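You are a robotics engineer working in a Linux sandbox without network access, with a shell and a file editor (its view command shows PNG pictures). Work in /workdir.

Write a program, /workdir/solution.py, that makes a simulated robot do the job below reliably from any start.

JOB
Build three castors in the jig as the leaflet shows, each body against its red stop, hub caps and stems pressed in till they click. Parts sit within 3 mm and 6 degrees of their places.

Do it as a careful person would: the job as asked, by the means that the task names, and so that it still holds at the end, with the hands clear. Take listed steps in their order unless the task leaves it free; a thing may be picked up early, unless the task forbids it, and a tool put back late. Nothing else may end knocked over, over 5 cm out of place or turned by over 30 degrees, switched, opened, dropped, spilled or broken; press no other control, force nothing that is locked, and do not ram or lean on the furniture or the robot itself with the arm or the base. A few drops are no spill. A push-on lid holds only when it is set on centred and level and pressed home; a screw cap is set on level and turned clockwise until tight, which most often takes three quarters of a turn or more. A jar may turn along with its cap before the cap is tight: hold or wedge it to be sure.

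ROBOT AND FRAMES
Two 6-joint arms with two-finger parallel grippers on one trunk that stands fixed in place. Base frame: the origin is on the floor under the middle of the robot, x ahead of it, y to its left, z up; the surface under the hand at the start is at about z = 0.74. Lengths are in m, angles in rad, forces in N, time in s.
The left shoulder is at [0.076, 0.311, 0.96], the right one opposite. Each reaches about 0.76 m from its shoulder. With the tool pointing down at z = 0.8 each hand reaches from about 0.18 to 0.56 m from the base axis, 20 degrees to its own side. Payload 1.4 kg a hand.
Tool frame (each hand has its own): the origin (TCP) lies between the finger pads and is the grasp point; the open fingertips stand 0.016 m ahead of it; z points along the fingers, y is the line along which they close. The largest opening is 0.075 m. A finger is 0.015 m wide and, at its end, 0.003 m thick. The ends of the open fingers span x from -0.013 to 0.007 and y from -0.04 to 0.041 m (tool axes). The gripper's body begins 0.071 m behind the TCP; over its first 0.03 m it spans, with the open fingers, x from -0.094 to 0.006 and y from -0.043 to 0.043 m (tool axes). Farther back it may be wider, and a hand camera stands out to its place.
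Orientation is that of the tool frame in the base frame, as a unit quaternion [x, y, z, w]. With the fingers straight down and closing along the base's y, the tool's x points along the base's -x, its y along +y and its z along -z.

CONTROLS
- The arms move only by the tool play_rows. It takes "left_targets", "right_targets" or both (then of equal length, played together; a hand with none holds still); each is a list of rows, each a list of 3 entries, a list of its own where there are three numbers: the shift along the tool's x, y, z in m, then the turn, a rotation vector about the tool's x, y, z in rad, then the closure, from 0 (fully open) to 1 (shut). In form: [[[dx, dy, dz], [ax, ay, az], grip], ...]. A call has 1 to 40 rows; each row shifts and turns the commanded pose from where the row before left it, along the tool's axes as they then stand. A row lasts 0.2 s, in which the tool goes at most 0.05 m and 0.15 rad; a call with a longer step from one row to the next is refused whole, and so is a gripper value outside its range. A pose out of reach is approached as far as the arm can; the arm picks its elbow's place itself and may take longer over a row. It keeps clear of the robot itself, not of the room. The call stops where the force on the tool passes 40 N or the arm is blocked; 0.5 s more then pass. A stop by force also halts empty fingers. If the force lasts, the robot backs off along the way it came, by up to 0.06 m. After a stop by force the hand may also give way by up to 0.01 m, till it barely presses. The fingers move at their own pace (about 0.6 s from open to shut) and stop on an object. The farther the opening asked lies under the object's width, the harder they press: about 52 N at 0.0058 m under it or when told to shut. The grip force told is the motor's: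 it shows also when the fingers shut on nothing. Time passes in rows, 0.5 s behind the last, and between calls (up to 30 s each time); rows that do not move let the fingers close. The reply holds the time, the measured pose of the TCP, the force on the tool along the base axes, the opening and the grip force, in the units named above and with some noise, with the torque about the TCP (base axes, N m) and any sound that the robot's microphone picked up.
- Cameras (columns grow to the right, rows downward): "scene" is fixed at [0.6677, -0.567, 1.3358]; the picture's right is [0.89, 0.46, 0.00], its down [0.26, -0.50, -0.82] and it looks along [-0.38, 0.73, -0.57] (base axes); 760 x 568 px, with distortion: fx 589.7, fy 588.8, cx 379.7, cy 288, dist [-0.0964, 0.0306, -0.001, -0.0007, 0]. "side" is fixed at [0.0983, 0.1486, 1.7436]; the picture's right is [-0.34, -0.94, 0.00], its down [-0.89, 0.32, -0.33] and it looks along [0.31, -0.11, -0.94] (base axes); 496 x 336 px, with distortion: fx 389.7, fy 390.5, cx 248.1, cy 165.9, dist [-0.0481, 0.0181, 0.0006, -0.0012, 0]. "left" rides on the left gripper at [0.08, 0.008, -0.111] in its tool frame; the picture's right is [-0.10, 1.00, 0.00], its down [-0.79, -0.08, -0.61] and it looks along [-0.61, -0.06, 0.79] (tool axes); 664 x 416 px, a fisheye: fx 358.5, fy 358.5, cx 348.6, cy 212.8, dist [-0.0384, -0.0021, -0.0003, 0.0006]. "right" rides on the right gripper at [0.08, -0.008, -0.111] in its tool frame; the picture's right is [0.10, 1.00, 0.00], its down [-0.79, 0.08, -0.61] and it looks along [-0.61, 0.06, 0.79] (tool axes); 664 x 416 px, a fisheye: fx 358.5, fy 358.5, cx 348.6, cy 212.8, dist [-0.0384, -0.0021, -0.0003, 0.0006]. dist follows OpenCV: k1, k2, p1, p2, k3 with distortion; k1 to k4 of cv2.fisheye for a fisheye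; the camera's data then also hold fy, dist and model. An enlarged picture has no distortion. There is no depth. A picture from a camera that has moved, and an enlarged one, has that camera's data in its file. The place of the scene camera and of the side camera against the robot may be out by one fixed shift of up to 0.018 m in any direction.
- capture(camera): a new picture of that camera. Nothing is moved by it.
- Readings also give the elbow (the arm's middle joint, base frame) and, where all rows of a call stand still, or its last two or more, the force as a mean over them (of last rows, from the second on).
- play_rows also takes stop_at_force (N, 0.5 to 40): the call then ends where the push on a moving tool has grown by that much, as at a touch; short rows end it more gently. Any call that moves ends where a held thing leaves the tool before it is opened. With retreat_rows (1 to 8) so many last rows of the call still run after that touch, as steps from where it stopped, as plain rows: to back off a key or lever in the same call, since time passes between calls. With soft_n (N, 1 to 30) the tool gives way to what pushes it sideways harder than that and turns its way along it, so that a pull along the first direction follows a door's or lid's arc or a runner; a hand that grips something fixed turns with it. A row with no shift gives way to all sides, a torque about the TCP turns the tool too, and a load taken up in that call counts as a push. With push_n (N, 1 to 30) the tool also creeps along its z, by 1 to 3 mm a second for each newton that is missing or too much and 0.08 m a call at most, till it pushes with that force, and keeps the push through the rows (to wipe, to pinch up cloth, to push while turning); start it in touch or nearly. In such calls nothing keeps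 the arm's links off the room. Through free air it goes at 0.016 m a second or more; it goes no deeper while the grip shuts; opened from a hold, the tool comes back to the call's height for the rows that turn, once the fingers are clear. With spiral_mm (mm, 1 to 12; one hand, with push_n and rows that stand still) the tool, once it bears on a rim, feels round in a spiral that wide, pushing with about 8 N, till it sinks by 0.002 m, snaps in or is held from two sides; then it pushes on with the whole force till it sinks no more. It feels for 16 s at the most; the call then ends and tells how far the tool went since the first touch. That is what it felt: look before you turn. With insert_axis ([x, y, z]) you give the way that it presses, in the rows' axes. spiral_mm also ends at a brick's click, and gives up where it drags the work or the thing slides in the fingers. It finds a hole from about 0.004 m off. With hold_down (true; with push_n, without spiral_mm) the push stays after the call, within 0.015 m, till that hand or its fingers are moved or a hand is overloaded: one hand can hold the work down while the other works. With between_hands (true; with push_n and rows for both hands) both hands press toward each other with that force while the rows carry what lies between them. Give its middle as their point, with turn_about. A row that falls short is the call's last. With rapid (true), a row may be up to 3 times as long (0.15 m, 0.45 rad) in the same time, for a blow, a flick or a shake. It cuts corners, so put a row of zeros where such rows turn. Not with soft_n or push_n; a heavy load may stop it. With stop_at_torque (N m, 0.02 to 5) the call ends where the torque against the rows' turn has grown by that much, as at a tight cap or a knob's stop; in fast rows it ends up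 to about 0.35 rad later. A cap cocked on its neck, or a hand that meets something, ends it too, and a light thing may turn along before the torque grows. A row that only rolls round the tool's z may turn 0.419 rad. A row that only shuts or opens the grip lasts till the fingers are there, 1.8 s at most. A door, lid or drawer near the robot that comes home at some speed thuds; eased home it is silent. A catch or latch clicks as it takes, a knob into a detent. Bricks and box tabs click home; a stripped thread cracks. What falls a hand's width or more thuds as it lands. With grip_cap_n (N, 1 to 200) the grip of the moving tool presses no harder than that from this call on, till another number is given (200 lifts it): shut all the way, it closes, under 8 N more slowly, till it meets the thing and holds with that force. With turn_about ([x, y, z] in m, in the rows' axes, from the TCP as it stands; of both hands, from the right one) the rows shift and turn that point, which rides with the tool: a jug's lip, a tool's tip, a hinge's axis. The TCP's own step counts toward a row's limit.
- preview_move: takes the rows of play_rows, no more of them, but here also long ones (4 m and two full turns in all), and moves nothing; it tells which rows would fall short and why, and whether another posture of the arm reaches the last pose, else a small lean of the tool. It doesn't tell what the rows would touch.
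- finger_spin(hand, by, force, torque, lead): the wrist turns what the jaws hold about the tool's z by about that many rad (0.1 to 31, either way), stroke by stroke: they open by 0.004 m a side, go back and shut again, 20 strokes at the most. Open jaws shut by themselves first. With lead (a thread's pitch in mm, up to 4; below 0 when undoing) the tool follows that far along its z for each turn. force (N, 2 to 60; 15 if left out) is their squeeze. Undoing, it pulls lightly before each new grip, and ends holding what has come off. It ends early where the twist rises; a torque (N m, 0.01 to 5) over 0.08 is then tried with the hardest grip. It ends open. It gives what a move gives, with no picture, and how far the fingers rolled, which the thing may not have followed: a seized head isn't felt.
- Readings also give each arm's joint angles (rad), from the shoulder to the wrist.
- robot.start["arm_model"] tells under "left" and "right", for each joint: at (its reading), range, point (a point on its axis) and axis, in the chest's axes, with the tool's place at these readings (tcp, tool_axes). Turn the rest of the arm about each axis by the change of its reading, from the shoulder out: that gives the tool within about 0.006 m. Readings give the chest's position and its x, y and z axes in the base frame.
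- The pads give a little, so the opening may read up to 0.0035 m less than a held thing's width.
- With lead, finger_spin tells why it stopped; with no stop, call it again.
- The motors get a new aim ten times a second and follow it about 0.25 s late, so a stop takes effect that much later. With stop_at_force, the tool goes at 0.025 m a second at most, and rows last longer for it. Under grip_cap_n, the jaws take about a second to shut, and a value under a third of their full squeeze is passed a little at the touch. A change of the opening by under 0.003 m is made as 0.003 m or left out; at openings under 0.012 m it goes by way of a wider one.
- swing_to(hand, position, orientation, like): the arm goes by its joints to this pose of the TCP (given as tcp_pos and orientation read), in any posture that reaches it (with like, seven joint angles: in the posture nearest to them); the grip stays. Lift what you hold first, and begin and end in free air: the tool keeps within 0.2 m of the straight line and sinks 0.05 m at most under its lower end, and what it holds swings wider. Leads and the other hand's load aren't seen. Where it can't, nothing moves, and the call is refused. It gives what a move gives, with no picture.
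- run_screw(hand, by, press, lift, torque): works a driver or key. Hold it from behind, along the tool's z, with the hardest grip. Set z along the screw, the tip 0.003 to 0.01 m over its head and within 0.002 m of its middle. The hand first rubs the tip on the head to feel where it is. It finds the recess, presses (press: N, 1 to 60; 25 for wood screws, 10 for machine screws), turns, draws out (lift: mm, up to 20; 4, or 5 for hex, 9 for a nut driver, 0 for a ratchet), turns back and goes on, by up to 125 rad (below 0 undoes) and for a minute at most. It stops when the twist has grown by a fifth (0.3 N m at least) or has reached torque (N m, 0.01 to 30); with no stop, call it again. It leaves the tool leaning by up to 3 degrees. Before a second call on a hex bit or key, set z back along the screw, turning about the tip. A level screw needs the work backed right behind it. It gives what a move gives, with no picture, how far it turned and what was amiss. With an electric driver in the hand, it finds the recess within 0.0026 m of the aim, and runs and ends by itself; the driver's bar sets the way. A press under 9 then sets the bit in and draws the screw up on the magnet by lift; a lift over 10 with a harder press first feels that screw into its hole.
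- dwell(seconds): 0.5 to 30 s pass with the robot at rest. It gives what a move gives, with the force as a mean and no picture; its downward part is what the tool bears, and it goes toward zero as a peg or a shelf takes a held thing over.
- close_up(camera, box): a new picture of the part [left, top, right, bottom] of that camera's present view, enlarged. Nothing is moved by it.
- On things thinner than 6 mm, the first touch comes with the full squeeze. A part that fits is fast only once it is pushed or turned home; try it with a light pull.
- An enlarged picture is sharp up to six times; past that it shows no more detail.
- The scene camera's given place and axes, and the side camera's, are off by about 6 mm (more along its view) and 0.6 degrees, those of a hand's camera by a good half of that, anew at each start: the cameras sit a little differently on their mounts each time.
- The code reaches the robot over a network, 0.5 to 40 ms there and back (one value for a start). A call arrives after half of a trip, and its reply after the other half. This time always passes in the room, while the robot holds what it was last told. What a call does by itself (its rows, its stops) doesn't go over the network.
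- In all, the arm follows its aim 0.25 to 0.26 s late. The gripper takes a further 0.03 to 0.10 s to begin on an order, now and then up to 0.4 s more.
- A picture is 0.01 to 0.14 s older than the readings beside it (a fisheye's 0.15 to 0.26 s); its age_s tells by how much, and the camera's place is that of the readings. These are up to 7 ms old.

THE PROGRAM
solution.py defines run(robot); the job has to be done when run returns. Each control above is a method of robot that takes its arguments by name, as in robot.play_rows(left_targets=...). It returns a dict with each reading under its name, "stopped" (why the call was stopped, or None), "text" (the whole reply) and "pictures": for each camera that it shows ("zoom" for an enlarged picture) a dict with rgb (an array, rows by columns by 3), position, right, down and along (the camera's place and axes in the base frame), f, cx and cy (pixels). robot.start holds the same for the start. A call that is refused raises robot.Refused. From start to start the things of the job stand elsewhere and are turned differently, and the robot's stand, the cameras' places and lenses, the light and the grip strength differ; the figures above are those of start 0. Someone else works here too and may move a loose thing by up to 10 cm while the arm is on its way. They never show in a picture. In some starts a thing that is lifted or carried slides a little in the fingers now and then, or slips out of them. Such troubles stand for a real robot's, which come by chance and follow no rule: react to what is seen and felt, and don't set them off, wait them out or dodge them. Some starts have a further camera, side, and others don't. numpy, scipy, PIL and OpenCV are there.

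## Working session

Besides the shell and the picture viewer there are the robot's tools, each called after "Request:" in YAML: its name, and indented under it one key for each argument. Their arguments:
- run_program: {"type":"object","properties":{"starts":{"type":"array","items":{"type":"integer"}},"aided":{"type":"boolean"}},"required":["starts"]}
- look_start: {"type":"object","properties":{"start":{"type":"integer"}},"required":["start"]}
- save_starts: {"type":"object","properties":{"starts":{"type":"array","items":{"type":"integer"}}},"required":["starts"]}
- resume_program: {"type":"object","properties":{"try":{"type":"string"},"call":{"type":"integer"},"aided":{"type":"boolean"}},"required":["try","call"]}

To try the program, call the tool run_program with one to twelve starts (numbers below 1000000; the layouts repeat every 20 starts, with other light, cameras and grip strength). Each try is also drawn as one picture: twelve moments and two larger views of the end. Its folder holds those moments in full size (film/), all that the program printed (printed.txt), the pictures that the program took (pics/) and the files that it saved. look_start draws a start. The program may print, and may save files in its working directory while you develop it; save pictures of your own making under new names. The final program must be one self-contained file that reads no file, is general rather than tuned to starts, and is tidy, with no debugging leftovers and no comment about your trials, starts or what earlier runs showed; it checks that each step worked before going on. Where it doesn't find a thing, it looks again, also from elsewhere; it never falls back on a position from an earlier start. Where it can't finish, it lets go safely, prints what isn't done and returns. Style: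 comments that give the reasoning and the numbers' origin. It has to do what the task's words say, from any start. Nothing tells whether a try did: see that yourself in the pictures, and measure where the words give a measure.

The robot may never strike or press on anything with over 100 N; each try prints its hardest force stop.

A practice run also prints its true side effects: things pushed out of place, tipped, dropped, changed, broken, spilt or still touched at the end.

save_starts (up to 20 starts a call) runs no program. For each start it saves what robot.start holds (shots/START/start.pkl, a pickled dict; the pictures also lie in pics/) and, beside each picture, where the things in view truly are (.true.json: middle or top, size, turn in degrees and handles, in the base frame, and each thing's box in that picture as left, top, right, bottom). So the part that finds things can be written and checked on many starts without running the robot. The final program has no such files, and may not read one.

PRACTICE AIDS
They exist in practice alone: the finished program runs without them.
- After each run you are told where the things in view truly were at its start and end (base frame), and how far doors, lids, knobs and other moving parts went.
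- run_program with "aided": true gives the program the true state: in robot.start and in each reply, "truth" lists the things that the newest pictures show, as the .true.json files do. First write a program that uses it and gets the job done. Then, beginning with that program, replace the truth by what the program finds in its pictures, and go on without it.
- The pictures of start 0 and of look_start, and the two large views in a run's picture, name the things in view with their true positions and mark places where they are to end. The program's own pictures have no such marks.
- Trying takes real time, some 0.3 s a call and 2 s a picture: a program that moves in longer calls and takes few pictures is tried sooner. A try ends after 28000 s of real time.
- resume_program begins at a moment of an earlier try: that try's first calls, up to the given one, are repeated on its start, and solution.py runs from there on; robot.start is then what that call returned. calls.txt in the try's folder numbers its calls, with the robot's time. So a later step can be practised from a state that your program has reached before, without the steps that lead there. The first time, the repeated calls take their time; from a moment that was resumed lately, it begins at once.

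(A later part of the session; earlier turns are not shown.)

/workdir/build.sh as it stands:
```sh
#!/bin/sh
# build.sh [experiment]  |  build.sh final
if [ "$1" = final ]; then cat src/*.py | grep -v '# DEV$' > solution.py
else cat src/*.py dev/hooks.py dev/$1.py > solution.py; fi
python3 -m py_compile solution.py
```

```bash
cd /workdir && cat src/55_lookout.py src/60_job.py
```

```text
# ---------------------------------------------------------------- looking round

COUNTS = {WHEEL: 6, BODY: 3, CAP: 3, STEM: 3, AXLE: 3}
# Where each hand looks to see its half of the bench: x and y in mm, azimuth and slant in degrees.
ROUND = {'right': ((-110, -300, 30, 15), (60, -300, -20, 25), (-40, -170, 0, 10)),
         'left': ((-110, -60, -30, 10), (90, -40, 20, 30), (90, 210, -20, 20), (-100, 210, 20, 5))}


class Lookout:
    """Finds the jig and the parts with the hands' cameras."""

    def __init__(self, robot, bench, hands):
        self.robot, self.bench, self.hands = robot, bench, hands
        self.view = None

    def glimpses(self):
        """The pictures of the start, and then new ones from either hand, turned this way and that."""
        yield self.robot.start['pictures']
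        for outward, arm in itertools.product((0, -25, 25), self.bench.arms):
            arm.get_in_step()
            arm.follow([arm.linkage.drawn_in(outward * DEG)])
            yield arm.call('capture', camera=arm.side)['pictures']

    def locate_jig(self):
        """A first guess of the jig's place from whichever camera shows it best."""
        for pictures in self.glimpses():
            fits = [(find_jig(p, p.read_pose), p) for p in map(Picture, pictures.values())]
            fit, picture = max(fits, key=lambda f: f[0].share**2 * f[0].count)
            if fit.share > 0.5:
                break
        else:
            raise Trouble('the jig is not to be seen')
        T = picture.read_pose @ fit.T
        jig = flat(*T[:2, 3], TABLE_Z + BOARD, heading(T[:3, 0]))
        for arm in self.bench.arms:
            arm.calibration = Calibration(arm.linkage, inv(jig) @ arm.chest, arm.calibration.mount)

    def viewpoint(self, arm, target, distance, azimuth=0.0, slant=15 * DEG, unlike=None):
        """Cost and angles of a pose that shows the target in the clear band over the fingertips, about as wished
        and, if it can be, from 35 degrees beside the view that the place `unlike` gives."""
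        sight = np.array([-np.sin(20 * DEG), 0, np.cos(20 * DEG)])
        obstacles = self.bench.obstacles(arm, others=False)
        options = []
        for turn, tilt in itertools.product(np.arange(-120, 121, 15) * DEG, np.arange(-30, 51, 8) * DEG):
            R = rot(EZ * turn) @ rot(-EY * tilt) @ FINGERS_DOWN
            tool = pose(R, target - R @ (sight * distance + arm.calibration.mount[:3, 3]))
            a = arm.solve(tool, 0.15)
            if a is not None and arm.linkage.off_body(a) > 15 * MM:
                alike = 0 if unlike is None else max(0, 35 * DEG - norm(R @ sight - unit(target - unlike)))
                options.append((wrap(turn - azimuth)**2 + 6 * (tilt + 20 * DEG - slant)**2 + 40 * alike**2, a, tool))
        for cost, a, tool in sorted(options, key=lambda o: o[0]):
            if tool[2, 3] > 0.11 and clearance(self.bench.hand(arm, tool, WIDEST), obstacles, 0.025) >= 0.025:
                return cost, a
        return np.inf, None

    def look(self, target, azimuth=0.0, slant=25 * DEG, distance=0.27, arms=None, unlike=None):
        """A view of the target from the hand that suits best, or None. Shut, the fingers hide least."""
        options = [(*self.viewpoint(arm, target, distance, azimuth, slant, unlike), arm) for arm in arms or self.bench.arms]
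        _, a, arm = min(options, key=lambda o: o[0] + 0.6 * (o[2] is not self.hands.working))
        if a is None:
            return None
        self.hands.use(arm)
        self.bench.travel(arm, a, 0.0)
        self.view = View(self.bench, arm)
        return self.view

    def calibrate(self, arm):
        """Finds the camera's place on the hand by the fingers, and the arm's errors by the jig."""
        self.hands.use(arm)
        calibration, own = arm.calibration, np.sign(arm.linkage.foot[1])
        for target in ((-0.03, 0, 0), (-0.06, own * 0.08, 0), (-0.1, own * 0.15, 0)):
            a = self.viewpoint(arm, np.array(target), 0.30, slant=25 * DEG)[1]
            if a is None:
                continue
            self.bench.travel(arm, a, WIDEST)
            view = View(self.bench, arm)
            view.pictures.append(view.take(apply(view.camera @ inv(calibration.mount), OPEN_FINGERS.samples[:, :3])))
            mount = calibration.mount
            fingers = Fit(view.pictures, OPEN_FINGERS, inv(mount), adjoint(mount) @ spread(3.5 * MM, 0.3 * DEG))
            jig = find_jig(view.pictures[0], view.pictures[0].read_pose, view.hand)
            note('fingers', view, fingers, gap(mount, inv(fingers.T)) * 1e3)  # DEV
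            note('jig', view, jig)  # DEV
            if fingers.share > 0.5 and jig.share > 0.55:
                back = adjoint(fingers.T)
                calibration.sightings.clear()
                calibration.set_mount(inv(fingers.T), back @ (fingers.cov + spread(0.2 * MM, 0.1 * DEG)**2) @ back.T)
                view.anchor(jig, learn=True)
                return
        raise Trouble(f'the {arm.side} camera does not show the jig')

    def confirm(self, thing):
        """Whether a doubtful find is borne out by a close-up, for which the hand goes nearer if need be.

        Clutter bears an outline out to 0.45 at most, a part to 0.55 and more."""
        if self.view is None or not self.view.shows(thing):
            self.look(thing.middle(), slant=30 * DEG)
        first = self.view
        if first is None:
            return False
        clear = clearness(first.enlarged(thing).resting(thing, 4 * MM))
        note('confirm', thing.shape.name, clear, thing.T[:3, 3].round(3) * 1e3)  # DEV
        if clear > 0.56:
            return True
        thing.T = thing.settled()
        guesses = first.guesses(thing)
        note('guess', clearness(guesses[0]), guesses[0].seen[:3, 3] * 1e3, guesses[0].seen[:3, 2])  # DEV
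        if clearness(guesses[0]) < 0.38:
            return False
        # One view leaves the tilt and the distance in doubt; a guess has to hold from another side too.
        thing.T = guesses[0].seen
        second = self.look(thing.middle(), unlike=first.camera[:3, 3]) or first
        pairs = []
        for fits, own, other in ((second.guesses(thing), second, first), (guesses, first, second)):
            across = [other.refit(thing, fit) for fit in fits]
            pairs += [(fit, own.refit(thing, fit)) for fit in across]
        best = max(pairs, key=lambda pair: clearness(*pair))
        thing.lean(best[1].seen)
        note('stereo', clearness(*best), clearness(best[0]), clearness(best[1]), thing.middle() * 1e3, thing.T[:3, 2], any(thing.lie is l for l, _ in LIES[thing.shape]))  # DEV
        return clearness(*best) > 0.5

    def missing(self, shape):
        return COUNTS[shape] - sum(thing.shape is shape for thing in self.bench.things)

    def find(self, views, shapes, area=SEARCHED):
        """Adds to the bench what is missing of these shapes and shows in the views."""
        views, bench = [view for view in views if view is not None], self.bench
        for shape in shapes:
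            for lie, yaws in LIES[shape]:
                doubts = 0
                for clear, thing in candidates(bench, views, shape, lie, yaws, area) if self.missing(shape) else []:
                    if self.missing(shape) and doubts < 3 and bench.vacant(thing.middle()):
                        if clear > 0.72 and bench.has_room(thing) or self.confirm(thing) and bench.has_room(thing):
                            bench.things.append(thing)
                        else:
                            doubts += 1

    def search(self, shapes, rounds=3):
        """Looks over the whole bench; while something is missing, again from other sides."""
        for turn, more in ((0, 0), (-45, 15), (45, 15))[:rounds]:
            if not any(self.missing(shape) for shape in shapes):
                break
            views = []
            for arm in self.bench.arms[::-1]:
                if not arm.calibration.sightings:
                    self.calibrate(arm)
                for x, y, azimuth, slant in ROUND[arm.side]:
                    views.append(self.look(np.array([x, y, 0]) * MM, (azimuth + turn) * DEG, (slant + more) * DEG, 0.28, [arm]))
            self.find(views, shapes)

    def search_near(self, shape, where):
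        """A part that was moved or dropped is within some 12 cm of where it was."""
        x, y = np.clip(where[:2], (-0.17, -0.36), (0.15, 0.3))
        views = [self.look(np.array([x + dx, y, 0]), azimuth * DEG, slant * DEG, 0.29)
                 for dx, azimuth, slant in ((0.04, -25, 25), (-0.03, 25, 10))]
        self.find(views, [shape], np.r_[where[0] + np.array([-0.13, 0.13]), where[1] + np.array([-0.13, 0.13])])

# ---------------------------------------------------------------- the job

# The leaflet's order, and the height at which each part ends over the board.
LEVELS = np.cumsum([NEST_FLOOR, WHEEL_HEIGHT, BODY_HEIGHT, WHEEL_HEIGHT])
AXLE_TIP = PLATE + AXLE_LENGTH
STEPS = [(AXLE, PLATE), (WHEEL, LEVELS[0]), (BODY, LEVELS[1]), (WHEEL, LEVELS[2]), (CAP, LEVELS[3] + 1.2 * MM), (STEM, None)]
IN_SOCKET = CRADLED.copy()      # lies as in its cradle, but has no forks under it
# Where parts may be set down between two grips (mm): the strip before the jig, which both arms reach, and its sides.
STRIP = [(x, y) for y in (-40, -90, 10, 60, -130, 110) for x in (-115, -145)]
SIDES = [(-10, -205), (-50, -205), (40, -205), (-20, 210), (-90, 210)]
REGRIP = 2      # the cost of such a stop


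class Job:
    def __init__(self, robot):
        self.arms = [Arm(robot, side) for side in ('left', 'right')]
        self.bench = Bench(self.arms)
        self.hands = Hands(self.bench)
        self.lookout = Lookout(robot, self.bench, self.hands)
        self.castors, self.faults = [[], [], []], []
        self.started = None        # a part that was left at the nest and has yet to be seen home
        self.clicks_before, self.pushes, self.searches = 0, 0, Counter()

    def seat(self, nest):
        """The seat for the next part of this castor."""
        castor = self.castors[nest]
        shape, level = STEPS[len(castor)]
        if shape is STEM:
            return Socket(castor[2])
        T = flat(0, (nest - 1) * PITCH, level)
        if shape is AXLE:
            return Seat(T, -EZ, NEST_FLOOR - PLATE, 1.5 * MM)
        # The first wheel is let go with the fingertips just over the ring, and sinks the last 2.5 mm.
        # The body goes down turned 4 degrees away from its stop, lest it land on it.
        seat = Seat(T, -EZ, AXLE_TIP - level, (2 if shape is WHEEL else 1.4) * MM,
                    let_go=2.5 * MM * (len(castor) == 1), turn=-4 * DEG * (shape is BODY))
        seat.target[:2] = apply(castor[0].T, EZ * AXLE_LENGTH)[:2]
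        return seat

    def loose(self, shape):
        return [thing for thing in self.bench.things if thing.shape is shape and thing.nest is None]

    def clicked(self):
        return sum(arm.clicks for arm in self.arms) > self.clicks_before

    # -- getting a part within reach

    def free_spots(self, thing):
        others = [item for t in self.bench.standing() if t is not thing for item in t.solids() + t.forks()]
        spots = [np.array([x, y, 0]) * MM for x, y in (SIDES + STRIP if thing.shape is BODY else STRIP + SIDES)]
        return [spot for spot in spots if clearance([(drum(40, 0, 20), shift(*spot))], others, 0.02) >= 0.02][:5]

    def places(self, thing):
        """The ways to set the thing down on a free spot, each as a level frame and a lie."""
        lies = {AXLE: [UPRIGHT, AXLE_LYING], STEM: [STEM_LYING]}.get(thing.shape, [UPRIGHT])
        if thing.shape is BODY and thing.T[2, 2] < 0.7:
            lies += [BODY_ON_SIDE, BODY_FLIPPED]
        return [(flat(*spot, yaw) @ shift(*-corners(thing.solids(lie)).mean(0)[:2], 0), lie)
                for lie in lies for spot in self.free_spots(thing)
                for yaw in (np.arange(0, 360, 30) * DEG if lie is not UPRIGHT or thing.shape is BODY else [0])]

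    def detour(self, thing, takes, ends):
        """The cost and first leg (way, place, lie) of the best route by up to five stops on the board."""
        hands = self.hands
        stops = [(hands.holds(thing, place @ lie), place, lie) for place, lie in self.places(thing)]
        rests = [hands.transfer(holds, ends).cost for holds, _, _ in stops]
        between = np.array([[hands.transfer(a, b).cost + REGRIP for b, _, _ in stops] for a, _, _ in stops])
        for _ in range(4 if stops else 0):
            rests = np.minimum(rests, (between + rests).min(1))
        legs = [(hands.transfer(takes, holds), place, lie) for holds, place, lie in stops]
        return cheapest([(leg[0].cost + REGRIP + rest, *leg) for leg, rest in zip(legs, rests)]) or (np.inf,)

    def choose(self, shape, nest):
        """The part that is easiest to bring to the nest, and the way. If none has a good one, one is moved first."""
        hands, seat = self.hands, self.seat(nest)
        for _ in range(8):
            loose = [(t, hands.holds(t, t.settled()), hands.holds(t, seat.release(), seat)) for t in self.loose(shape)]
            way, thing = min(((hands.transfer(takes, ends), t) for t, takes, ends in loose), key=lambda option: option[0].cost)
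            note('ways', shape.name, nest, way.cost, way.arm and way.arm.side, len(loose))  # DEV
            # Costs over 7 come from a joint near its end or a tight squeeze between neighbours.
            route = cheapest([(*self.detour(t, takes, ends), t) for t, takes, ends in loose]) if way.cost > 7 else (np.inf,)
            if way.cost < route[0]:
                return thing, way
            if route[0] == np.inf:
                break
            _, way, place, lie, thing = route
            note('detour', route[0], way.arm.side, thing.T[:3, 3] * 1e3, place[:3, 3] * 1e3, heading(place[:3, 0]) / DEG, lie is UPRIGHT)  # DEV
            hands.pick(thing, way)
            hands.set_down(way.arm, way.leave, place, lie)
        raise Trouble(f'no {shape.name} can be brought to the nest')

    # -- fitting a part

    def insert(self, shape, nest):
        bench, hands, castor = self.bench, self.hands, self.castors[nest]
        if not self.loose(shape) and self.searches[shape] < 2:
            self.searches[shape] += 1
            self.lookout.search([shape])
        if not self.loose(shape):
            raise Hopeless(f'no {shape.name} is to be found')
        thing, way = self.choose(shape, nest)
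        hands.pick(thing, way)
        self.clicks_before, self.pushes = sum(arm.clicks for arm in self.arms), 0
        arm, seat = way.arm, self.seat(nest)
        hands.hover(arm, way.leave, seat.approach)
        view = View(bench, arm)
        view.add(hands.surroundings(arm, seat))
        hands.look_at_held(arm, view)
        if castor:
            view.resting(castor[2 if shape is STEM else 0], 0.6 * MM, 2 * DEG)
        self.drive(arm, hands.enter(arm, self.seat(nest).seen_in(view), way.leave))

    def drive(self, arm, seat):
        """Takes a started part the rest of the way and lets go. Whether it sits is for the next look to tell."""
        self.started = arm.held
        if seat.depth > 10 * MM:
            self.hands.slide_home(arm, seat)
        if arm.held.shape is CAP and not self.clicked():
            self.hands.press(arm, seat)
        self.hands.let_go(arm)

    def look_at(self, nest, azimuth):
        return self.lookout.look(np.array([-0.015, (nest - 1) * PITCH, 0.04]), azimuth * DEG, 40 * DEG)

    def shortfall(self, nest, view):
        """How far the started part is from home, or None if the view does not show it on its way in."""
        thing, castor, seat = self.started, self.castors[nest], self.seat(nest)
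        lie = IN_SOCKET if thing.shape is STEM else UPRIGHT
        view.add(corners(thing.solids(seat.T) + [item for part in castor for item in part.solids()]))
        root = spread((0.8 + 1.2 * np.abs(seat.direction)) * MM, np.array([1.5, 1.5, 4]) * DEG)
        for short in np.arange(0, max(seat.depth - 3 * MM, MM), 6 * MM):
            fit = view.fit(thing, moved(seat.T, -seat.direction * short), root)
            off = apply(fit.seen, seat.mouth) - apply(seat.T, seat.mouth)
            short = -off @ seat.direction
            askew = norm(fit.seen[:3, 2] - seat.T[:3, 2])
            note('sitting', thing.shape.name, clearness(fit), off * 1e3, askew / DEG, gap(seat.T, fit.seen)[5] / DEG)  # DEV
            if clearness(fit) > 0.42 and norm(off + short * seat.direction) < 3.5 * MM and askew < 5 * DEG:
                # Pictures tell the height to a millimetre or so; whatever is stuck stands out by much more.
                short = short if short > 2.5 * MM else 0.0
                thing.rest(moved(seat.T, -seat.direction * short) @ inv(lie), lie)
                for part in [thing] + castor[:3:2]:
                    view.resting(part, 0.7 * MM, 3 * DEG)
                return short
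        return None

    def drive_again(self, nest):
        """Takes hold of a part that is stuck on its way in, where it is."""
        thing = self.started
        holds = self.hands.holds(thing, thing.settled())
        way = self.hands.transfer(holds, holds)
        if way is NO_WAY:
            raise Trouble(f'the {thing.shape.name} cannot be taken hold of again')
        self.hands.take_hold(thing, way)
        self.drive(way.arm, self.seat(nest))

    def advance(self, nest):
        """One try at getting the next part of this castor home. Says whether it is."""
        shape = STEPS[len(self.castors[nest])][0]
        if self.started is None:
            self.insert(shape, nest)
        thing, short = self.started, None
        for azimuth in (None, 0, -35):
            view = View(self.bench, self.hands.working) if azimuth is None else self.look_at(nest, azimuth)
            short = view and self.shortfall(nest, view)
            if short is not None:
                break
        else:
            raise Lost(thing)
        if shape is STEM:
            while self.pushes < 4 and not self.clicked():
                self.pushes += 1
                self.hands.clamp(thing, (0.6 if self.pushes % 2 else 1.5) * MM)
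        elif self.pushes < 3 and (not self.clicked() if shape is CAP else short > 0):
            self.pushes += 1
            self.drive_again(nest)
            return False
        if shape in (CAP, STEM) and not self.clicked():
            self.faults.append(f'the {shape.name} of castor {nest + 1} was not heard to click')
        elif shape not in (CAP, STEM) and short > 0:
            raise Hopeless('it sticks on its way in')
        thing.nest, self.started = nest, None
        self.castors[nest].append(thing)
        return True

    # -- when things go wrong

    def recover(self, trouble, nest):
        """Empties the hand safely, and finds again what has been lost."""
        hands, arm = self.hands, self.hands.working
        lost = trouble.thing if isinstance(trouble, Lost) else None
        arm.get_in_step()
        if arm.held is not None:
            thing, seat = arm.held, self.seat(nest)
            thing.T = arm.tool() @ arm.grasp
            off = apply(thing.T, seat.mouth) - seat.target
            if not hands.holding(arm):
                arm.held = None
                arm.rise(30 * MM)
                # A part that left the fingers over its seat may have dropped into it.
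                self.started, lost = (thing, None) if norm(np.cross(off, seat.direction)) < 10 * MM else (None, thing)
            elif off @ seat.direction > 2 * MM and norm(np.cross(off, seat.direction)) < 4 * MM:
                self.started = thing
                hands.let_go(arm)
            else:
                self.started = None
                self.put_aside(arm)
        if lost in self.bench.things:
            self.started = None if lost is self.started else self.started
            self.bench.things.remove(lost)
            self.lookout.search_near(lost.shape, lost.T[:3, 3])

    def put_aside(self, arm):
        """Sets the held part down on a free spot, lying as nearly as may be as it is held."""
        thing, options = arm.held, []
        thing.T = arm.tool() @ arm.grasp
        obstacles = self.bench.obstacles(arm, others=False)
        # The deep grip on a stem would bring the fingertips down before it.
        heights = (0, 3 * MM) if thing.shape is STEM else (0,)
        for (place, lie), turn, above in itertools.product(self.places(thing), np.arange(-60, 61, 30) * DEG, heights):
            tool = self.hands.bringing(arm, flat(0, 0, 0, turn) @ arm.tool(), moved(place @ lie, EZ * above))
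            cost = self.hands.hold_cost(arm, tool, arm.opening + 2 * RELEASE_ROOM, BEND_TO_TAKE, obstacles)
            if cost is not None:
                options.append((cost + 3 * norm(gap(arm.tool(), tool)[3:]), tool, place, lie))
        if options:
            return self.hands.set_down(arm, *cheapest(options)[1:])
        # Held too far askew for that, it is brought down as it is, and has to be found anew.
        for spot in self.free_spots(thing):
            tool = moved(arm.tool(), spot - thing.middle())
            tool[2, 3] += 2 * MM - corners(self.bench.hand(arm, tool, arm.opening))[:, 2].min()
            if self.hands.hold_cost(arm, tool, arm.opening + 2 * RELEASE_ROOM, BEND_TO_TAKE, obstacles) is not None:
                self.hands.hover(arm, tool, EZ * 25 * MM)
                arm.glide(tool, 4 * MM)
                self.hands.let_go(arm)
                raise Lost(thing)
        raise Hopeless(f'there is no place to put the {thing.shape.name} down')

    def add_part(self, nest):
        trouble, self.started = None, None
        for _ in range(12):
            try:
                if trouble is not None:
                    self.recover(trouble, nest)
                trouble = None
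                if self.advance(nest):
                    return
            except Hopeless:
                raise
            except Trouble as new:
                note('TROUBLE', repr(new))  # DEV
                trouble, arm = new, self.hands.working
                self.hands.failures[arm, arm.grip] += 0.3 if isinstance(new, Lost) else 1
        raise Hopeless(str(trouble or 'it does not stay in its place'))

    # -- the whole

    def build(self):
        self.lookout.locate_jig()
        self.hands.park(self.arms[0])
        self.lookout.search(list(COUNTS))
        for step, (shape, _) in enumerate(STEPS):
            for nest, castor in enumerate(self.castors):
                if len(castor) == step:
                    try:
                        self.add_part(nest)
                        note('DONE', shape.name, nest, self.hands.working.reply['time_s'])  # DEV
                    except Hopeless as trouble:
                        self.faults.append(f'castor {nest + 1} lacks its {shape.name} and all after it: {trouble}')
                        self.empty_hands()

    def swung(self, nest):
        """How far a finished castor's body has swung off its stop, told by the stem's middle; None if unseen.

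        The dark body shows badly between its wheels, the steel stem well."""
        stem, axle = self.castors[nest][-1], flat(0, (nest - 1) * PITCH, LEVELS[1])
        home = axle @ STEM_IN_BODY
        swinging = np.r_[np.cross(EZ, home[:3, 3] - axle[:3, 3]), EZ] * 4 * DEG
        for azimuth in (0, -35, 35):
            view = self.look_at(nest, azimuth)
            if view is not None:
                view.add(corners(stem.solids(home) + self.castors[nest][2].solids()))
                fit = view.fit(stem, home, np.c_[spread(0.8 * MM, 0.7 * DEG), swinging])
                off = apply(fit.seen, EZ * STEM_LENGTH / 2) - apply(home, EZ * STEM_LENGTH / 2)
                note('off stop', clearness(fit), off * 1e3, heading(fit.seen[:3, 2]) / DEG)  # DEV
                if clearness(fit) > 0.5:
                    stem.rest(fit.seen @ inv(IN_SOCKET), IN_SOCKET)
                    return off[1]
        return None

    def inspect(self):
        """Work on one castor may have swung the body of its neighbour; the vice draws it back to its stop."""
        for nest, castor in enumerate(self.castors):
            for tries_left in (2, 1, 0) if len(castor) == len(STEPS) else ():
                off = self.swung(nest)
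                # With the body on its stop, the play leaves up to 1.7 mm; the task allows 3 mm.
                if off is not None and off < (2.3 if tries_left else 3) * MM:
                    break
                if off is None or not tries_left:
                    self.faults.append(f'the body of castor {nest + 1} is not seen to be against its stop')
                    break
                self.hands.clamp(castor[-1], 0.6 * MM)

    def empty_hands(self):
        for arm in self.arms:
            if arm.held is not None and self.hands.holding(arm):
                with suppress(Lost):
                    self.put_aside(arm)
            arm.held = None

    def withdraw(self):
        if self.hands.working is not None:
            self.hands.park(self.hands.working)


def run(robot):
    job = Job(robot)
    for stage in (job.build, job.inspect, job.empty_hands, job.withdraw):
        try:
            stage()
        except Trouble as trouble:
            job.faults.append(str(trouble))
    for fault in job.faults:
        print('Not done:', fault)
```

```bash
cd /workdir && ./build.sh x0 && cat dev/x0.py && cat dev/hooks.py && cat chk.sh sl.sh && grep -c . solution.py
```

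```text
main=run
run=wrapped(main)

import pickle, time, traceback, os
np.set_printoptions(suppress=True, linewidth=200, precision=2)
LOG=[]; REC=[]; NPIC=[0]; OUT=os.environ.get('NOTE_DIR','.')
def say(*a):
    LOG.append('%3d '%len(REC)+' '.join(('%.2f'%x if isinstance(x,(float,np.floating)) else str(x)) for x in a))
def note(what,*a):
    if a and isinstance(a[0],View):
        view,fit=a[:2]; pic=fit.pictures[-1]; NPIC[0]+=1; name='o%03d_%s'%(NPIC[0],fit.shape.name)
        d=gap(fit.guess,fit.T)
        say('  ',what,name,'n',fit.count,'share',fit.share,'moved',d[:3]*1e3,d[3:]/DEG,*a[2:])
        FITS.append(dict(name=name,what=what,pics=[p.index for p in fit.pictures],guess=fit.guess,root=fit.root,T=fit.T,camera=view.camera,share=fit.share,
                         cover=[(SOLIDS.index(s) if s in SOLIDS else -1,T) for s,T in fit.cover]))
    else: say(what,*a)
FITS=[]; RESUME=None
SOLIDS=[s for sh in (JIG,WHEEL,BODY,AXLE,CAP,STEM) for s in sh.solids]+JIG.rings+FINGERS[-1]+FINGERS[1]+PALM+JIG.walls+[SLAB]
_pi=Picture.__init__
def _init(self,data):
    _pi(self,data); self.index=data.get('index')
Picture.__init__=_init
class Recorder:
    def __init__(self,robot): self._r=robot; self.start=robot.start; self.Refused=robot.Refused
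    def __getattr__(self,name):
        def call(**kw):
            r=getattr(self._r,name)(**kw)
            for p in (r.get('pictures') or {}).values(): p['index']=len(REC)+1
            q={k:v for k,v in r.items() if k not in('pictures',)}
            q['pictures']={c:{k:v for k,v in p.items() if k!='rgb'} for c,p in (r.get('pictures') or {}).items()}
            REC.append((name,kw,q))
            if r.get('stopped'): say('STOPPED',r['stopped'])
            for line in r['text'].split('\n'):
                if ':' not in line or 'out of reach' in line or not line.startswith(('left','right','time','chest')):
                    if name not in('capture','close_up') and line.strip(): say('TEXT',line[:200])
            return r
        return call
def finish(robot):
    open(OUT+'/log.txt','w').write('\n'.join(LOG)+'\n')
    pickle.dump(dict(start=robot.start,rec=REC,fits=FITS),open(OUT+'/rec.pkl','wb'))
def wrapped(main):
    def run(robot):
        r=Recorder(Replay(*RESUME,robot) if RESUME else robot); t0=time.process_time()
        try: main(r)
        except Exception:
            say(traceback.format_exc()); print(traceback.format_exc()[-900:])
        say('cpu',time.process_time()-t0); finish(r)
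    return run
class Reached(BaseException): pass
class Replay:
    """Serves the first calls from an earlier try's record, then hands over to the live robot."""
    def __init__(self,folder,upto=None,live=None,stop=False):
        import glob,json
        d=pickle.load(open(folder+'/rec.pkl','rb')); self.start=d['start']; self.rec=d['rec'][:upto]; self.i=0; self.live=live; self.stop=stop
        self.Refused=live.Refused if live is not None else RuntimeError
        self.files=iter(d.get('files') or sorted(f for f in glob.glob(folder+'/pics/*.png') if not f.split('/')[-1].startswith('000')))
    def __getattr__(self,name):
        def call(**kw):
            if self.i>=len(self.rec):
                if self.live is None: raise Reached()
                return getattr(self.live,name)(**kw)
            n,k,q=self.rec[self.i]; self.i+=1
            assert n==name,('replay',self.i,n,name)
            q=dict(q); q['pictures']={c:dict(p,file=f,rgb=cv2.imread(f)[:,:,::-1].copy()) for (c,p),f in zip(q['pictures'].items(),self.files)}
            return q
        return call
#!/bin/sh
for d in runs/$1_*; do echo "== $d: $(cat $d/printed.txt | head -3) snaps: $(grep -i -c 'snap' $d/log.txt) off: $(grep 'off stop' $d/log.txt | tr -d '[]' | awk '{printf "%s ",$6}')"; grep 'TROUBLE' $d/log.txt | cut -c1-110; done
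#!/bin/sh
for d in runs/$1_*; do echo "== $d $(cat $d/printed.txt | cut -c1-100)"; grep 'DROP\|TROUBLE\|DONE\|stereo\|detour\|Traceback\|STOPPED' $d/log.txt | grep -v 'test drop\|Stopped(' | sed 's/TROUBLE //; s/  */ /g; s/\.[0-9][0-9]* /\. /g3' | cut -c1-${2:-100} | awk '/DONE/{printf "%s%s ", substr($3,1,1),$4; n=1; next} {if(n)print ""; n=0; if ($0!=p) print; p=$0}'; echo; done
2029
```

Request:
run_program:
  starts: [81,83,97,99,94,88,86,92]

```text
start 81: the program ran to its end; ended at 1124 s after 639 calls; force stops 0; side effects: none; picture: runs/038_start81/film.png
truly, at the start (base frame, m): castor axle middle [0.319, 0.018, 0.78], turned 30.0 degrees; castor wheel middle [0.35, 0.415, 0.757], turned -90.0 degrees; castor wheel middle [0.331, 0.26, 0.757], turned -40.0 degrees; castor body middle [0.36, -0.062, 0.758], turned -90.0 degrees; castor axle middle [0.323, -0.185, 0.772], turned 119.0 degrees; castor wheel middle [0.43, 0.415, 0.757], turned -90.0 degrees; castor wheel middle [0.43, 0.335, 0.757], turned -90.0 degrees; castor body middle [0.45, -0.062, 0.758], turned -90.0 degrees; castor axle middle [0.547, -0.214, 0.747], turned -178.0 degrees; castor wheel middle [0.522, 0.445, 0.757], turned -118.0 degrees; castor wheel middle [0.51, 0.335, 0.757], turned -90.0 degrees; castor body middle [0.54, -0.062, 0.758], turned -90.0 degrees; hub cap middle [0.6, 0.19, 0.755], turned -90.0 degrees; castor stem middle [0.592, 0.406, 0.766], turned -90.0 degrees; hub cap middle [0.6, 0.13, 0.755], turned -90.0 degrees; castor stem middle [0.592, 0.351, 0.766], turned -90.0 degrees
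truly, at the end (base frame, m): castor axle middle [0.47, 0.055, 0.79], turned 55.0 degrees; castor wheel middle [0.47, 0.235, 0.77], turned -176.0 degrees; castor wheel middle [0.47, 0.145, 0.805], turned -54.0 degrees; castor body middle [0.46, 0.048, 0.788], turned -91.0 degrees; castor axle middle [0.47, 0.145, 0.79], turned 152.0 degrees; castor wheel middle [0.47, 0.055, 0.77], turned -150.0 degrees; castor wheel middle [0.47, 0.145, 0.77], turned -163.0 degrees; castor body middle [0.46, 0.138, 0.788], turned -90.0 degrees; castor axle middle [0.47, 0.235, 0.79], turned -87.0 degrees; castor wheel middle [0.47, 0.235, 0.806], turned -157.0 degrees; castor wheel middle [0.47, 0.055, 0.805], turned -114.0 degrees; castor body middle [0.459, 0.229, 0.788], turned -93.0 degrees; hub cap middle [0.47, 0.055, 0.821], turned -68.0 degrees; castor stem middle [0.427, 0.033, 0.788], turned -91.0 degrees; hub cap middle [0.47, 0.145, 0.821], turned -57.0 degrees; castor stem middle [0.427, 0.122, 0.788], turned -90.0 degrees

start 83: the program ran to its end; ended at 1155 s after 662 calls; force stops 0; side effects: none; picture: runs/038_start83/film.png
truly, at the start (base frame, m): castor axle middle [0.494, -0.148, 0.747], turned -5.0 degrees; castor wheel middle [0.279, 0.486, 0.757], turned -90.0 degrees; castor wheel middle [0.255, 0.326, 0.757], turned -40.0 degrees; castor body middle [0.289, 0.009, 0.758], turned -90.0 degrees; castor axle middle [0.255, -0.083, 0.78], turned 114.0 degrees; castor wheel middle [0.359, 0.486, 0.757], turned -90.0 degrees; castor wheel middle [0.359, 0.406, 0.757], turned -90.0 degrees; castor body middle [0.379, 0.009, 0.758], turned -90.0 degrees; castor axle middle [0.514, -0.074, 0.78], turned -128.0 degrees;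 castor wheel middle [0.581, 0.515, 0.757], turned -41.0 degrees; castor wheel middle [0.439, 0.406, 0.757], turned -90.0 degrees; castor body middle [0.469, 0.009, 0.758], turned -90.0 degrees; hub cap middle [0.529, 0.261, 0.755], turned -90.0 degrees; castor stem middle [0.521, 0.476, 0.766], turned -90.0 degrees; hub cap middle [0.529, 0.201, 0.755], turned -90.0 degrees; castor stem middle [0.521, 0.421, 0.766], turned -90.0 degrees
truly, at the end (base frame, m): castor axle middle [0.399, 0.306, 0.79], turned 156.0 degrees; castor wheel middle [0.4, 0.306, 0.77], turned 174.0 degrees; castor wheel middle [0.4, 0.216, 0.805], turned -114.0 degrees; castor body middle [0.39, 0.299, 0.788], turned -92.0 degrees; castor axle middle [0.399, 0.126, 0.79], turned 152.0 degrees; castor wheel middle [0.399, 0.126, 0.77], turned 176.0 degrees; castor wheel middle [0.399, 0.216, 0.77], turned -162.0 degrees; castor body middle [0.389, 0.12, 0.788], turned -92.0 degrees; castor axle middle [0.399, 0.216, 0.79], turned -106.0 degrees; castor wheel middle [0.4, 0.306, 0.805], turned -66.0 degrees; castor wheel middle [0.399, 0.126, 0.805], turned -127.0 degrees; castor body middle [0.389, 0.21, 0.788], turned -92.0 degrees; hub cap middle [0.399, 0.126, 0.821], turned -113.0 degrees; castor stem middle [0.355, 0.105, 0.788], turned -92.0 degrees; hub cap middle [0.399, 0.216, 0.821], turned -91.0 degrees; castor stem middle [0.356, 0.284, 0.788], turned -92.0 degrees

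start 97: the program ran to its end; ended at 1049 s after 595 calls; force stops 0; side effects: none; picture: runs/038_start97/film.png
truly, at the start (base frame, m): castor axle middle [0.236, -0.034, 0.78], turned 81.0 degrees; castor wheel middle [0.279, 0.486, 0.757], turned -90.0 degrees; castor wheel middle [0.279, 0.406, 0.757], turned -90.0 degrees; castor body middle [0.289, 0.009, 0.758], turned -90.0 degrees; castor axle middle [0.497, -0.138, 0.747], turned 161.0 degrees; castor wheel middle [0.359, 0.486, 0.757], turned -90.0 degrees; castor wheel middle [0.359, 0.406, 0.757], turned -90.0 degrees; castor body middle [0.379, 0.009, 0.758], turned -90.0 degrees; castor axle middle [0.257, -0.09, 0.78], turned 61.0 degrees; castor wheel middle [0.439, 0.486, 0.757], turned -90.0 degrees; castor wheel middle [0.439, 0.406, 0.757], turned -90.0 degrees; castor body middle [0.469, 0.009, 0.758], turned -90.0 degrees; hub cap middle [0.529, 0.261, 0.755], turned -90.0 degrees; castor stem middle [0.521, 0.476, 0.766], turned -90.0 degrees; hub cap middle [0.529, 0.201, 0.755], turned -90.0 degrees; castor stem middle [0.521, 0.421, 0.766], turned -90.0 degrees
truly, at the end (base frame, m): castor axle middle [0.399, 0.216, 0.79], turned 129.0 degrees; castor wheel middle [0.399, 0.306, 0.77], turned -173.0 degrees; castor wheel middle [0.4, 0.306, 0.805], turned -140.0 degrees; castor body middle [0.39, 0.298, 0.788], turned -91.0 degrees; castor axle middle [0.4, 0.305, 0.79], turned -96.0 degrees; castor wheel middle [0.399, 0.126, 0.77], turned -175.0 degrees; castor wheel middle [0.399, 0.216, 0.77], turned -150.0 degrees; castor body middle [0.389, 0.12, 0.788], turned -92.0 degrees; castor axle middle [0.399, 0.126, 0.79], turned 96.0 degrees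; castor wheel middle [0.399, 0.215, 0.805], turned -127.0 degrees; castor wheel middle [0.399, 0.126, 0.805], turned -127.0 degrees; castor body middle [0.389, 0.209, 0.788], turned -91.0 degrees; hub cap middle [0.399, 0.126, 0.821], turned -103.0 degrees; castor stem middle [0.356, 0.283, 0.788], turned -91.0 degrees; hub cap middle [0.399, 0.216, 0.821], turned -90.0 degrees; castor stem middle [0.356, 0.193, 0.788], turned -91.0 degrees

start 99: the program ran to its end; ended at 1117 s after 633 calls; force stops 0; side effects: none; picture: runs/038_start99/film.png
truly, at the start (base frame, m): castor axle middle [0.333, -0.025, 0.78], turned 33.0 degrees; castor wheel middle [0.265, 0.575, 0.757], turned 29.0 degrees; castor wheel middle [0.26, 0.423, 0.757], turned 155.0 degrees; castor body middle [0.289, 0.079, 0.758], turned -90.0 degrees; castor axle middle [0.294, -0.08, 0.747], turned 11.0 degrees; castor wheel middle [0.359, 0.556, 0.757], turned -90.0 degrees; castor wheel middle [0.359, 0.476, 0.757], turned -90.0 degrees; castor body middle [0.379, 0.079, 0.758], turned -90.0 degrees; castor axle middle [0.429, 0.006, 0.78], turned -90.0 degrees; castor wheel middle [0.439, 0.556, 0.757], turned -90.0 degrees; castor wheel middle [0.573, 0.59, 0.757], turned 65.0 degrees; castor body middle [0.469, 0.079, 0.758], turned -90.0 degrees; hub cap middle [0.529, 0.331, 0.755], turned -90.0 degrees; castor stem middle [0.521, 0.547, 0.766], turned -90.0 degrees; hub cap middle [0.529, 0.271, 0.755], turned -90.0 degrees; castor stem middle [0.521, 0.492, 0.766], turned -90.0 degrees
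truly, at the end (base frame, m): castor axle middle [0.399, 0.197, 0.79], turned 71.0 degrees; castor wheel middle [0.399, 0.287, 0.77], turned -80.0 degrees; castor wheel middle [0.399, 0.287, 0.805], turned 82.0 degrees; castor body middle [0.39, 0.37, 0.788], turned -91.0 degrees; castor axle middle [0.399, 0.377, 0.79], turned 83.0 degrees; castor wheel middle [0.399, 0.377, 0.77], turned -174.0 degrees; castor wheel middle [0.399, 0.197, 0.77], turned -161.0 degrees; castor body middle [0.389, 0.28, 0.788], turned -90.0 degrees; castor wheel middle [0.399, 0.197, 0.806], turned -152.0 degrees; castor wheel middle [0.4, 0.377, 0.805], turned 51.0 degrees; castor body middle [0.389, 0.19, 0.788], turned -93.0 degrees; hub cap middle [0.399, 0.197, 0.821], turned -113.0 degrees; castor stem middle [0.356, 0.355, 0.788], turned -91.0 degrees; hub cap middle [0.399, 0.287, 0.821], turned -89.0 degrees; castor stem middle [0.356, 0.264, 0.788], turned -90.0 degrees; hub cap middle [0.399, 0.377, 0.821], turned -66.0 degrees

start 94: the program ran to its end; ended at 1032 s after 619 calls; force stops 0; side effects: none; picture: runs/038_start94/film.png
truly, at the start (base frame, m): castor axle middle [0.708, 0.016, 0.78], turned 8.0 degrees; castor wheel middle [0.362, 0.496, 0.757], turned 10.0 degrees; castor wheel middle [0.211, 0.184, 0.757], turned -45.0 degrees; castor body middle [0.498, -0.09, 0.758], turned -45.0 degrees; castor axle middle [0.362, -0.033, 0.78], turned 124.0 degrees; castor wheel middle [0.211, 0.297, 0.757], turned -45.0 degrees; castor wheel middle [0.267, 0.241, 0.757], turned -45.0 degrees; castor body middle [0.562, -0.026, 0.758], turned -45.0 degrees; castor axle middle [0.513, -0.181, 0.78], turned -17.0 degrees; castor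 wheel middle [0.267, 0.354, 0.757], turned -45.0 degrees; castor wheel middle [0.324, 0.297, 0.757], turned -45.0 degrees; castor body middle [0.626, 0.038, 0.758], turned -45.0 degrees; hub cap middle [0.49, 0.258, 0.755], turned -45.0 degrees; castor stem middle [0.332, 0.405, 0.766], turned -45.0 degrees; hub cap middle [0.532, 0.216, 0.755], turned -45.0 degrees; castor stem middle [0.371, 0.366, 0.766], turned -45.0 degrees
truly, at the end (base frame, m): castor axle middle [0.366, 0.199, 0.79], turned 73.0 degrees; castor wheel middle [0.493, 0.071, 0.77], turned -48.0 degrees; castor wheel middle [0.43, 0.134, 0.805], turned -141.0 degrees; castor body middle [0.491, 0.059, 0.788], turned -46.0 degrees; castor axle middle [0.493, 0.071, 0.79], turned 145.0 degrees; castor wheel middle [0.367, 0.199, 0.805], turned 1.0 degrees; castor wheel middle [0.366, 0.199, 0.77], turned -8.0 degrees; castor body middle [0.428, 0.122, 0.788], turned -45.0 degrees; castor axle middle [0.43, 0.135, 0.79], turned 15.0 degrees; castor wheel middle [0.493, 0.071, 0.805], turned -145.0 degrees; castor wheel middle [0.429, 0.135, 0.77], turned -57.0 degrees; castor body middle [0.364, 0.187, 0.788], turned -47.0 degrees; hub cap middle [0.493, 0.071, 0.821], turned -69.0 degrees; castor stem middle [0.416, 0.088, 0.788], turned -45.0 degrees; hub cap middle [0.43, 0.135, 0.821], turned -57.0 degrees; castor stem middle [0.478, 0.025, 0.788], turned -46.0 degrees

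start 88: the program ran to its end; ended at 1010 s after 633 calls; force stops 0; side effects: none; picture: runs/038_start88/film.png
truly, at the start (base frame, m): castor axle middle [0.324, -0.17, 0.78], turned -90.0 degrees; castor wheel middle [0.29, 0.366, 0.757], turned 42.0 degrees; castor wheel middle [0.298, 0.228, 0.757], turned 58.0 degrees; castor body middle [0.324, -0.097, 0.758], turned -90.0 degrees; castor axle middle [0.277, 0.033, 0.78], turned 28.0 degrees; castor wheel middle [0.394, 0.38, 0.757], turned -90.0 degrees; castor wheel middle [0.394, 0.3, 0.757], turned -90.0 degrees; castor body middle [0.414, -0.097, 0.758], turned -90.0 degrees; castor axle middle [0.359, -0.196, 0.78], turned 99.0 degrees; castor wheel middle [0.474, 0.38, 0.757], turned -90.0 degrees; castor wheel middle [0.474, 0.3, 0.757], turned -90.0 degrees; castor body middle [0.504, -0.097, 0.758], turned -90.0 degrees; hub cap middle [0.564, 0.155, 0.755], turned -90.0 degrees; castor stem middle [0.556, 0.37, 0.766], turned -90.0 degrees; hub cap middle [0.564, 0.095, 0.755], turned -90.0 degrees; castor stem middle [0.556, 0.315, 0.766], turned -90.0 degrees
truly, at the end (base frame, m): castor axle middle [0.435, 0.11, 0.79], turned -53.0 degrees; castor wheel middle [0.435, 0.2, 0.805], turned -19.0 degrees; castor wheel middle [0.435, 0.11, 0.805], turned 81.0 degrees; castor body middle [0.425, 0.194, 0.788], turned -92.0 degrees; castor axle middle [0.435, 0.02, 0.79], turned 55.0 degrees; castor wheel middle [0.434, 0.02, 0.77], turned -162.0 degrees; castor wheel middle [0.435, 0.11, 0.77], turned -150.0 degrees; castor body middle [0.425, 0.103, 0.788], turned -91.0 degrees; castor axle middle [0.435, 0.2, 0.79], turned 146.0 degrees; castor wheel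 middle [0.435, 0.02, 0.805], turned -138.0 degrees; castor wheel middle [0.435, 0.2, 0.77], turned -150.0 degrees; castor body middle [0.425, 0.013, 0.788], turned -90.0 degrees; hub cap middle [0.435, 0.02, 0.821], turned -111.0 degrees; castor stem middle [0.391, 0.179, 0.788], turned -92.0 degrees; hub cap middle [0.435, 0.11, 0.821], turned -89.0 degrees; castor stem middle [0.392, 0.088, 0.788], turned -91.0 degrees

start 86: the program ran to its end; ended at 1096 s after 652 calls; force stops 0; side effects: none; picture: runs/038_start86/film.png
truly, at the start (base frame, m): castor axle middle [0.276, -0.034, 0.78], turned 12.0 degrees; castor wheel middle [0.314, 0.521, 0.757], turned -90.0 degrees; castor wheel middle [0.314, 0.441, 0.757], turned -90.0 degrees; castor body middle [0.324, 0.044, 0.758], turned -90.0 degrees; castor axle middle [0.394, -0.029, 0.78], turned -90.0 degrees; castor wheel middle [0.394, 0.521, 0.757], turned -90.0 degrees; castor wheel middle [0.394, 0.441, 0.757], turned -90.0 degrees; castor body middle [0.414, 0.044, 0.758], turned -90.0 degrees; castor axle middle [0.36, -0.105, 0.747], turned -5.0 degrees; castor wheel middle [0.491, 0.546, 0.757], turned 62.0 degrees; castor wheel middle [0.474, 0.441, 0.757], turned -90.0 degrees; castor body middle [0.504, 0.044, 0.758], turned -90.0 degrees; hub cap middle [0.564, 0.296, 0.755], turned -90.0 degrees; castor stem middle [0.556, 0.512, 0.766], turned -90.0 degrees; hub cap middle [0.564, 0.236, 0.755], turned -90.0 degrees; castor stem middle [0.556, 0.457, 0.766], turned -90.0 degrees
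truly, at the end (base frame, m): castor axle middle [0.435, 0.161, 0.79], turned 51.0 degrees; castor wheel middle [0.435, 0.251, 0.77], turned -173.0 degrees; castor wheel middle [0.435, 0.341, 0.77], turned -162.0 degrees; castor body middle [0.425, 0.334, 0.788], turned -91.0 degrees; castor axle middle [0.435, 0.251, 0.79], turned -52.0 degrees; castor wheel middle [0.435, 0.161, 0.805], turned -151.0 degrees; castor wheel middle [0.435, 0.161, 0.77], turned -174.0 degrees; castor body middle [0.425, 0.155, 0.788], turned -91.0 degrees; castor wheel middle [0.435, 0.341, 0.805], turned 37.0 degrees; castor wheel middle [0.435, 0.251, 0.805], turned -126.0 degrees; castor body middle [0.425, 0.244, 0.788], turned -91.0 degrees; hub cap middle [0.435, 0.161, 0.821], turned -114.0 degrees; castor stem middle [0.392, 0.318, 0.788], turned -91.0 degrees; hub cap middle [0.435, 0.251, 0.821], turned -89.0 degrees; castor stem middle [0.392, 0.228, 0.788], turned -91.0 degrees; hub cap middle [0.435, 0.341, 0.821], turned -66.0 degrees

start 92: the program ran to its end; ended at 1027 s after 639 calls; force stops 0; side effects: none; picture: runs/038_start92/film.png
truly, at the start (base frame, m): castor axle middle [0.333, -0.132, 0.78], turned 136.0 degrees; castor wheel middle [0.35, 0.415, 0.757], turned -90.0 degrees; castor wheel middle [0.35, 0.335, 0.757], turned -90.0 degrees; castor body middle [0.36, -0.062, 0.758], turned -90.0 degrees; castor axle middle [0.549, -0.165, 0.78], turned 152.0 degrees; castor wheel middle [0.43, 0.415, 0.757], turned -90.0 degrees; castor wheel middle [0.43, 0.335, 0.757], turned -90.0 degrees; castor body middle [0.45, -0.062, 0.758], turned -90.0 degrees; castor axle middle [0.342, 0.019, 0.78], turned 72.0 degrees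; castor wheel middle [0.51, 0.415, 0.757], turned -90.0 degrees; castor wheel middle [0.51, 0.335, 0.757], turned -90.0 degrees; castor body middle [0.54, -0.062, 0.758], turned -90.0 degrees; hub cap middle [0.6, 0.19, 0.755], turned -90.0 degrees; castor stem middle [0.592, 0.406, 0.766], turned -90.0 degrees; hub cap middle [0.6, 0.13, 0.755], turned -90.0 degrees; castor stem middle [0.592, 0.351, 0.766], turned -90.0 degrees
truly, at the end (base frame, m): castor axle middle [0.47, 0.145, 0.79], turned 170.0 degrees; castor wheel middle [0.47, 0.235, 0.77], turned -163.0 degrees; castor wheel middle [0.47, 0.145, 0.805], turned -125.0 degrees; castor body middle [0.46, 0.228, 0.788], turned -91.0 degrees; castor axle middle [0.47, 0.235, 0.79], turned -174.0 degrees; castor wheel middle [0.469, 0.145, 0.77], turned -162.0 degrees; castor wheel middle [0.469, 0.055, 0.77], turned -149.0 degrees; castor body middle [0.459, 0.049, 0.788], turned -93.0 degrees; castor axle middle [0.469, 0.055, 0.79], turned 92.0 degrees; castor wheel middle [0.47, 0.235, 0.805], turned -114.0 degrees; castor wheel middle [0.47, 0.055, 0.805], turned -127.0 degrees; castor body middle [0.46, 0.138, 0.788], turned -91.0 degrees; hub cap middle [0.469, 0.055, 0.821], turned -108.0 degrees; castor stem middle [0.427, 0.213, 0.788], turned -91.0 degrees; hub cap middle [0.47, 0.145, 0.821], turned -57.0 degrees; castor stem middle [0.426, 0.122, 0.788], turned -91.0 degrees
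```

```bash
cd /workdir && cp solution.py tmp/sol038.py && ./chk.sh 038
```

```text
== runs/038_start81:  snaps: 6 off: 0.72 -0.19 2.66 2.53 2.08 
== runs/038_start83:  snaps: 6 off: 2.09 1.92 1.69 
285 TROUBLE Lost('a body is not where it was')
== runs/038_start86:  snaps: 6 off: 1.45 0.09 0.12 
== runs/038_start88:  snaps: 6 off: 0.53 0.98 1.78 
== runs/038_start92:  snaps: 6 off: 3.75 2.29 0.42 0.98 
== runs/038_start94:  snaps: 6 off: 1.57 -0.01 1.68 
108 TROUBLE Trouble('the fingers do not get round the axle')
235 TROUBLE Lost('a body is not where it was')
== runs/038_start97:  snaps: 6 off: 2.1 0.83 0.59 
== runs/038_start99:  snaps: 6 off: 2.2 0.46 1.04 
```

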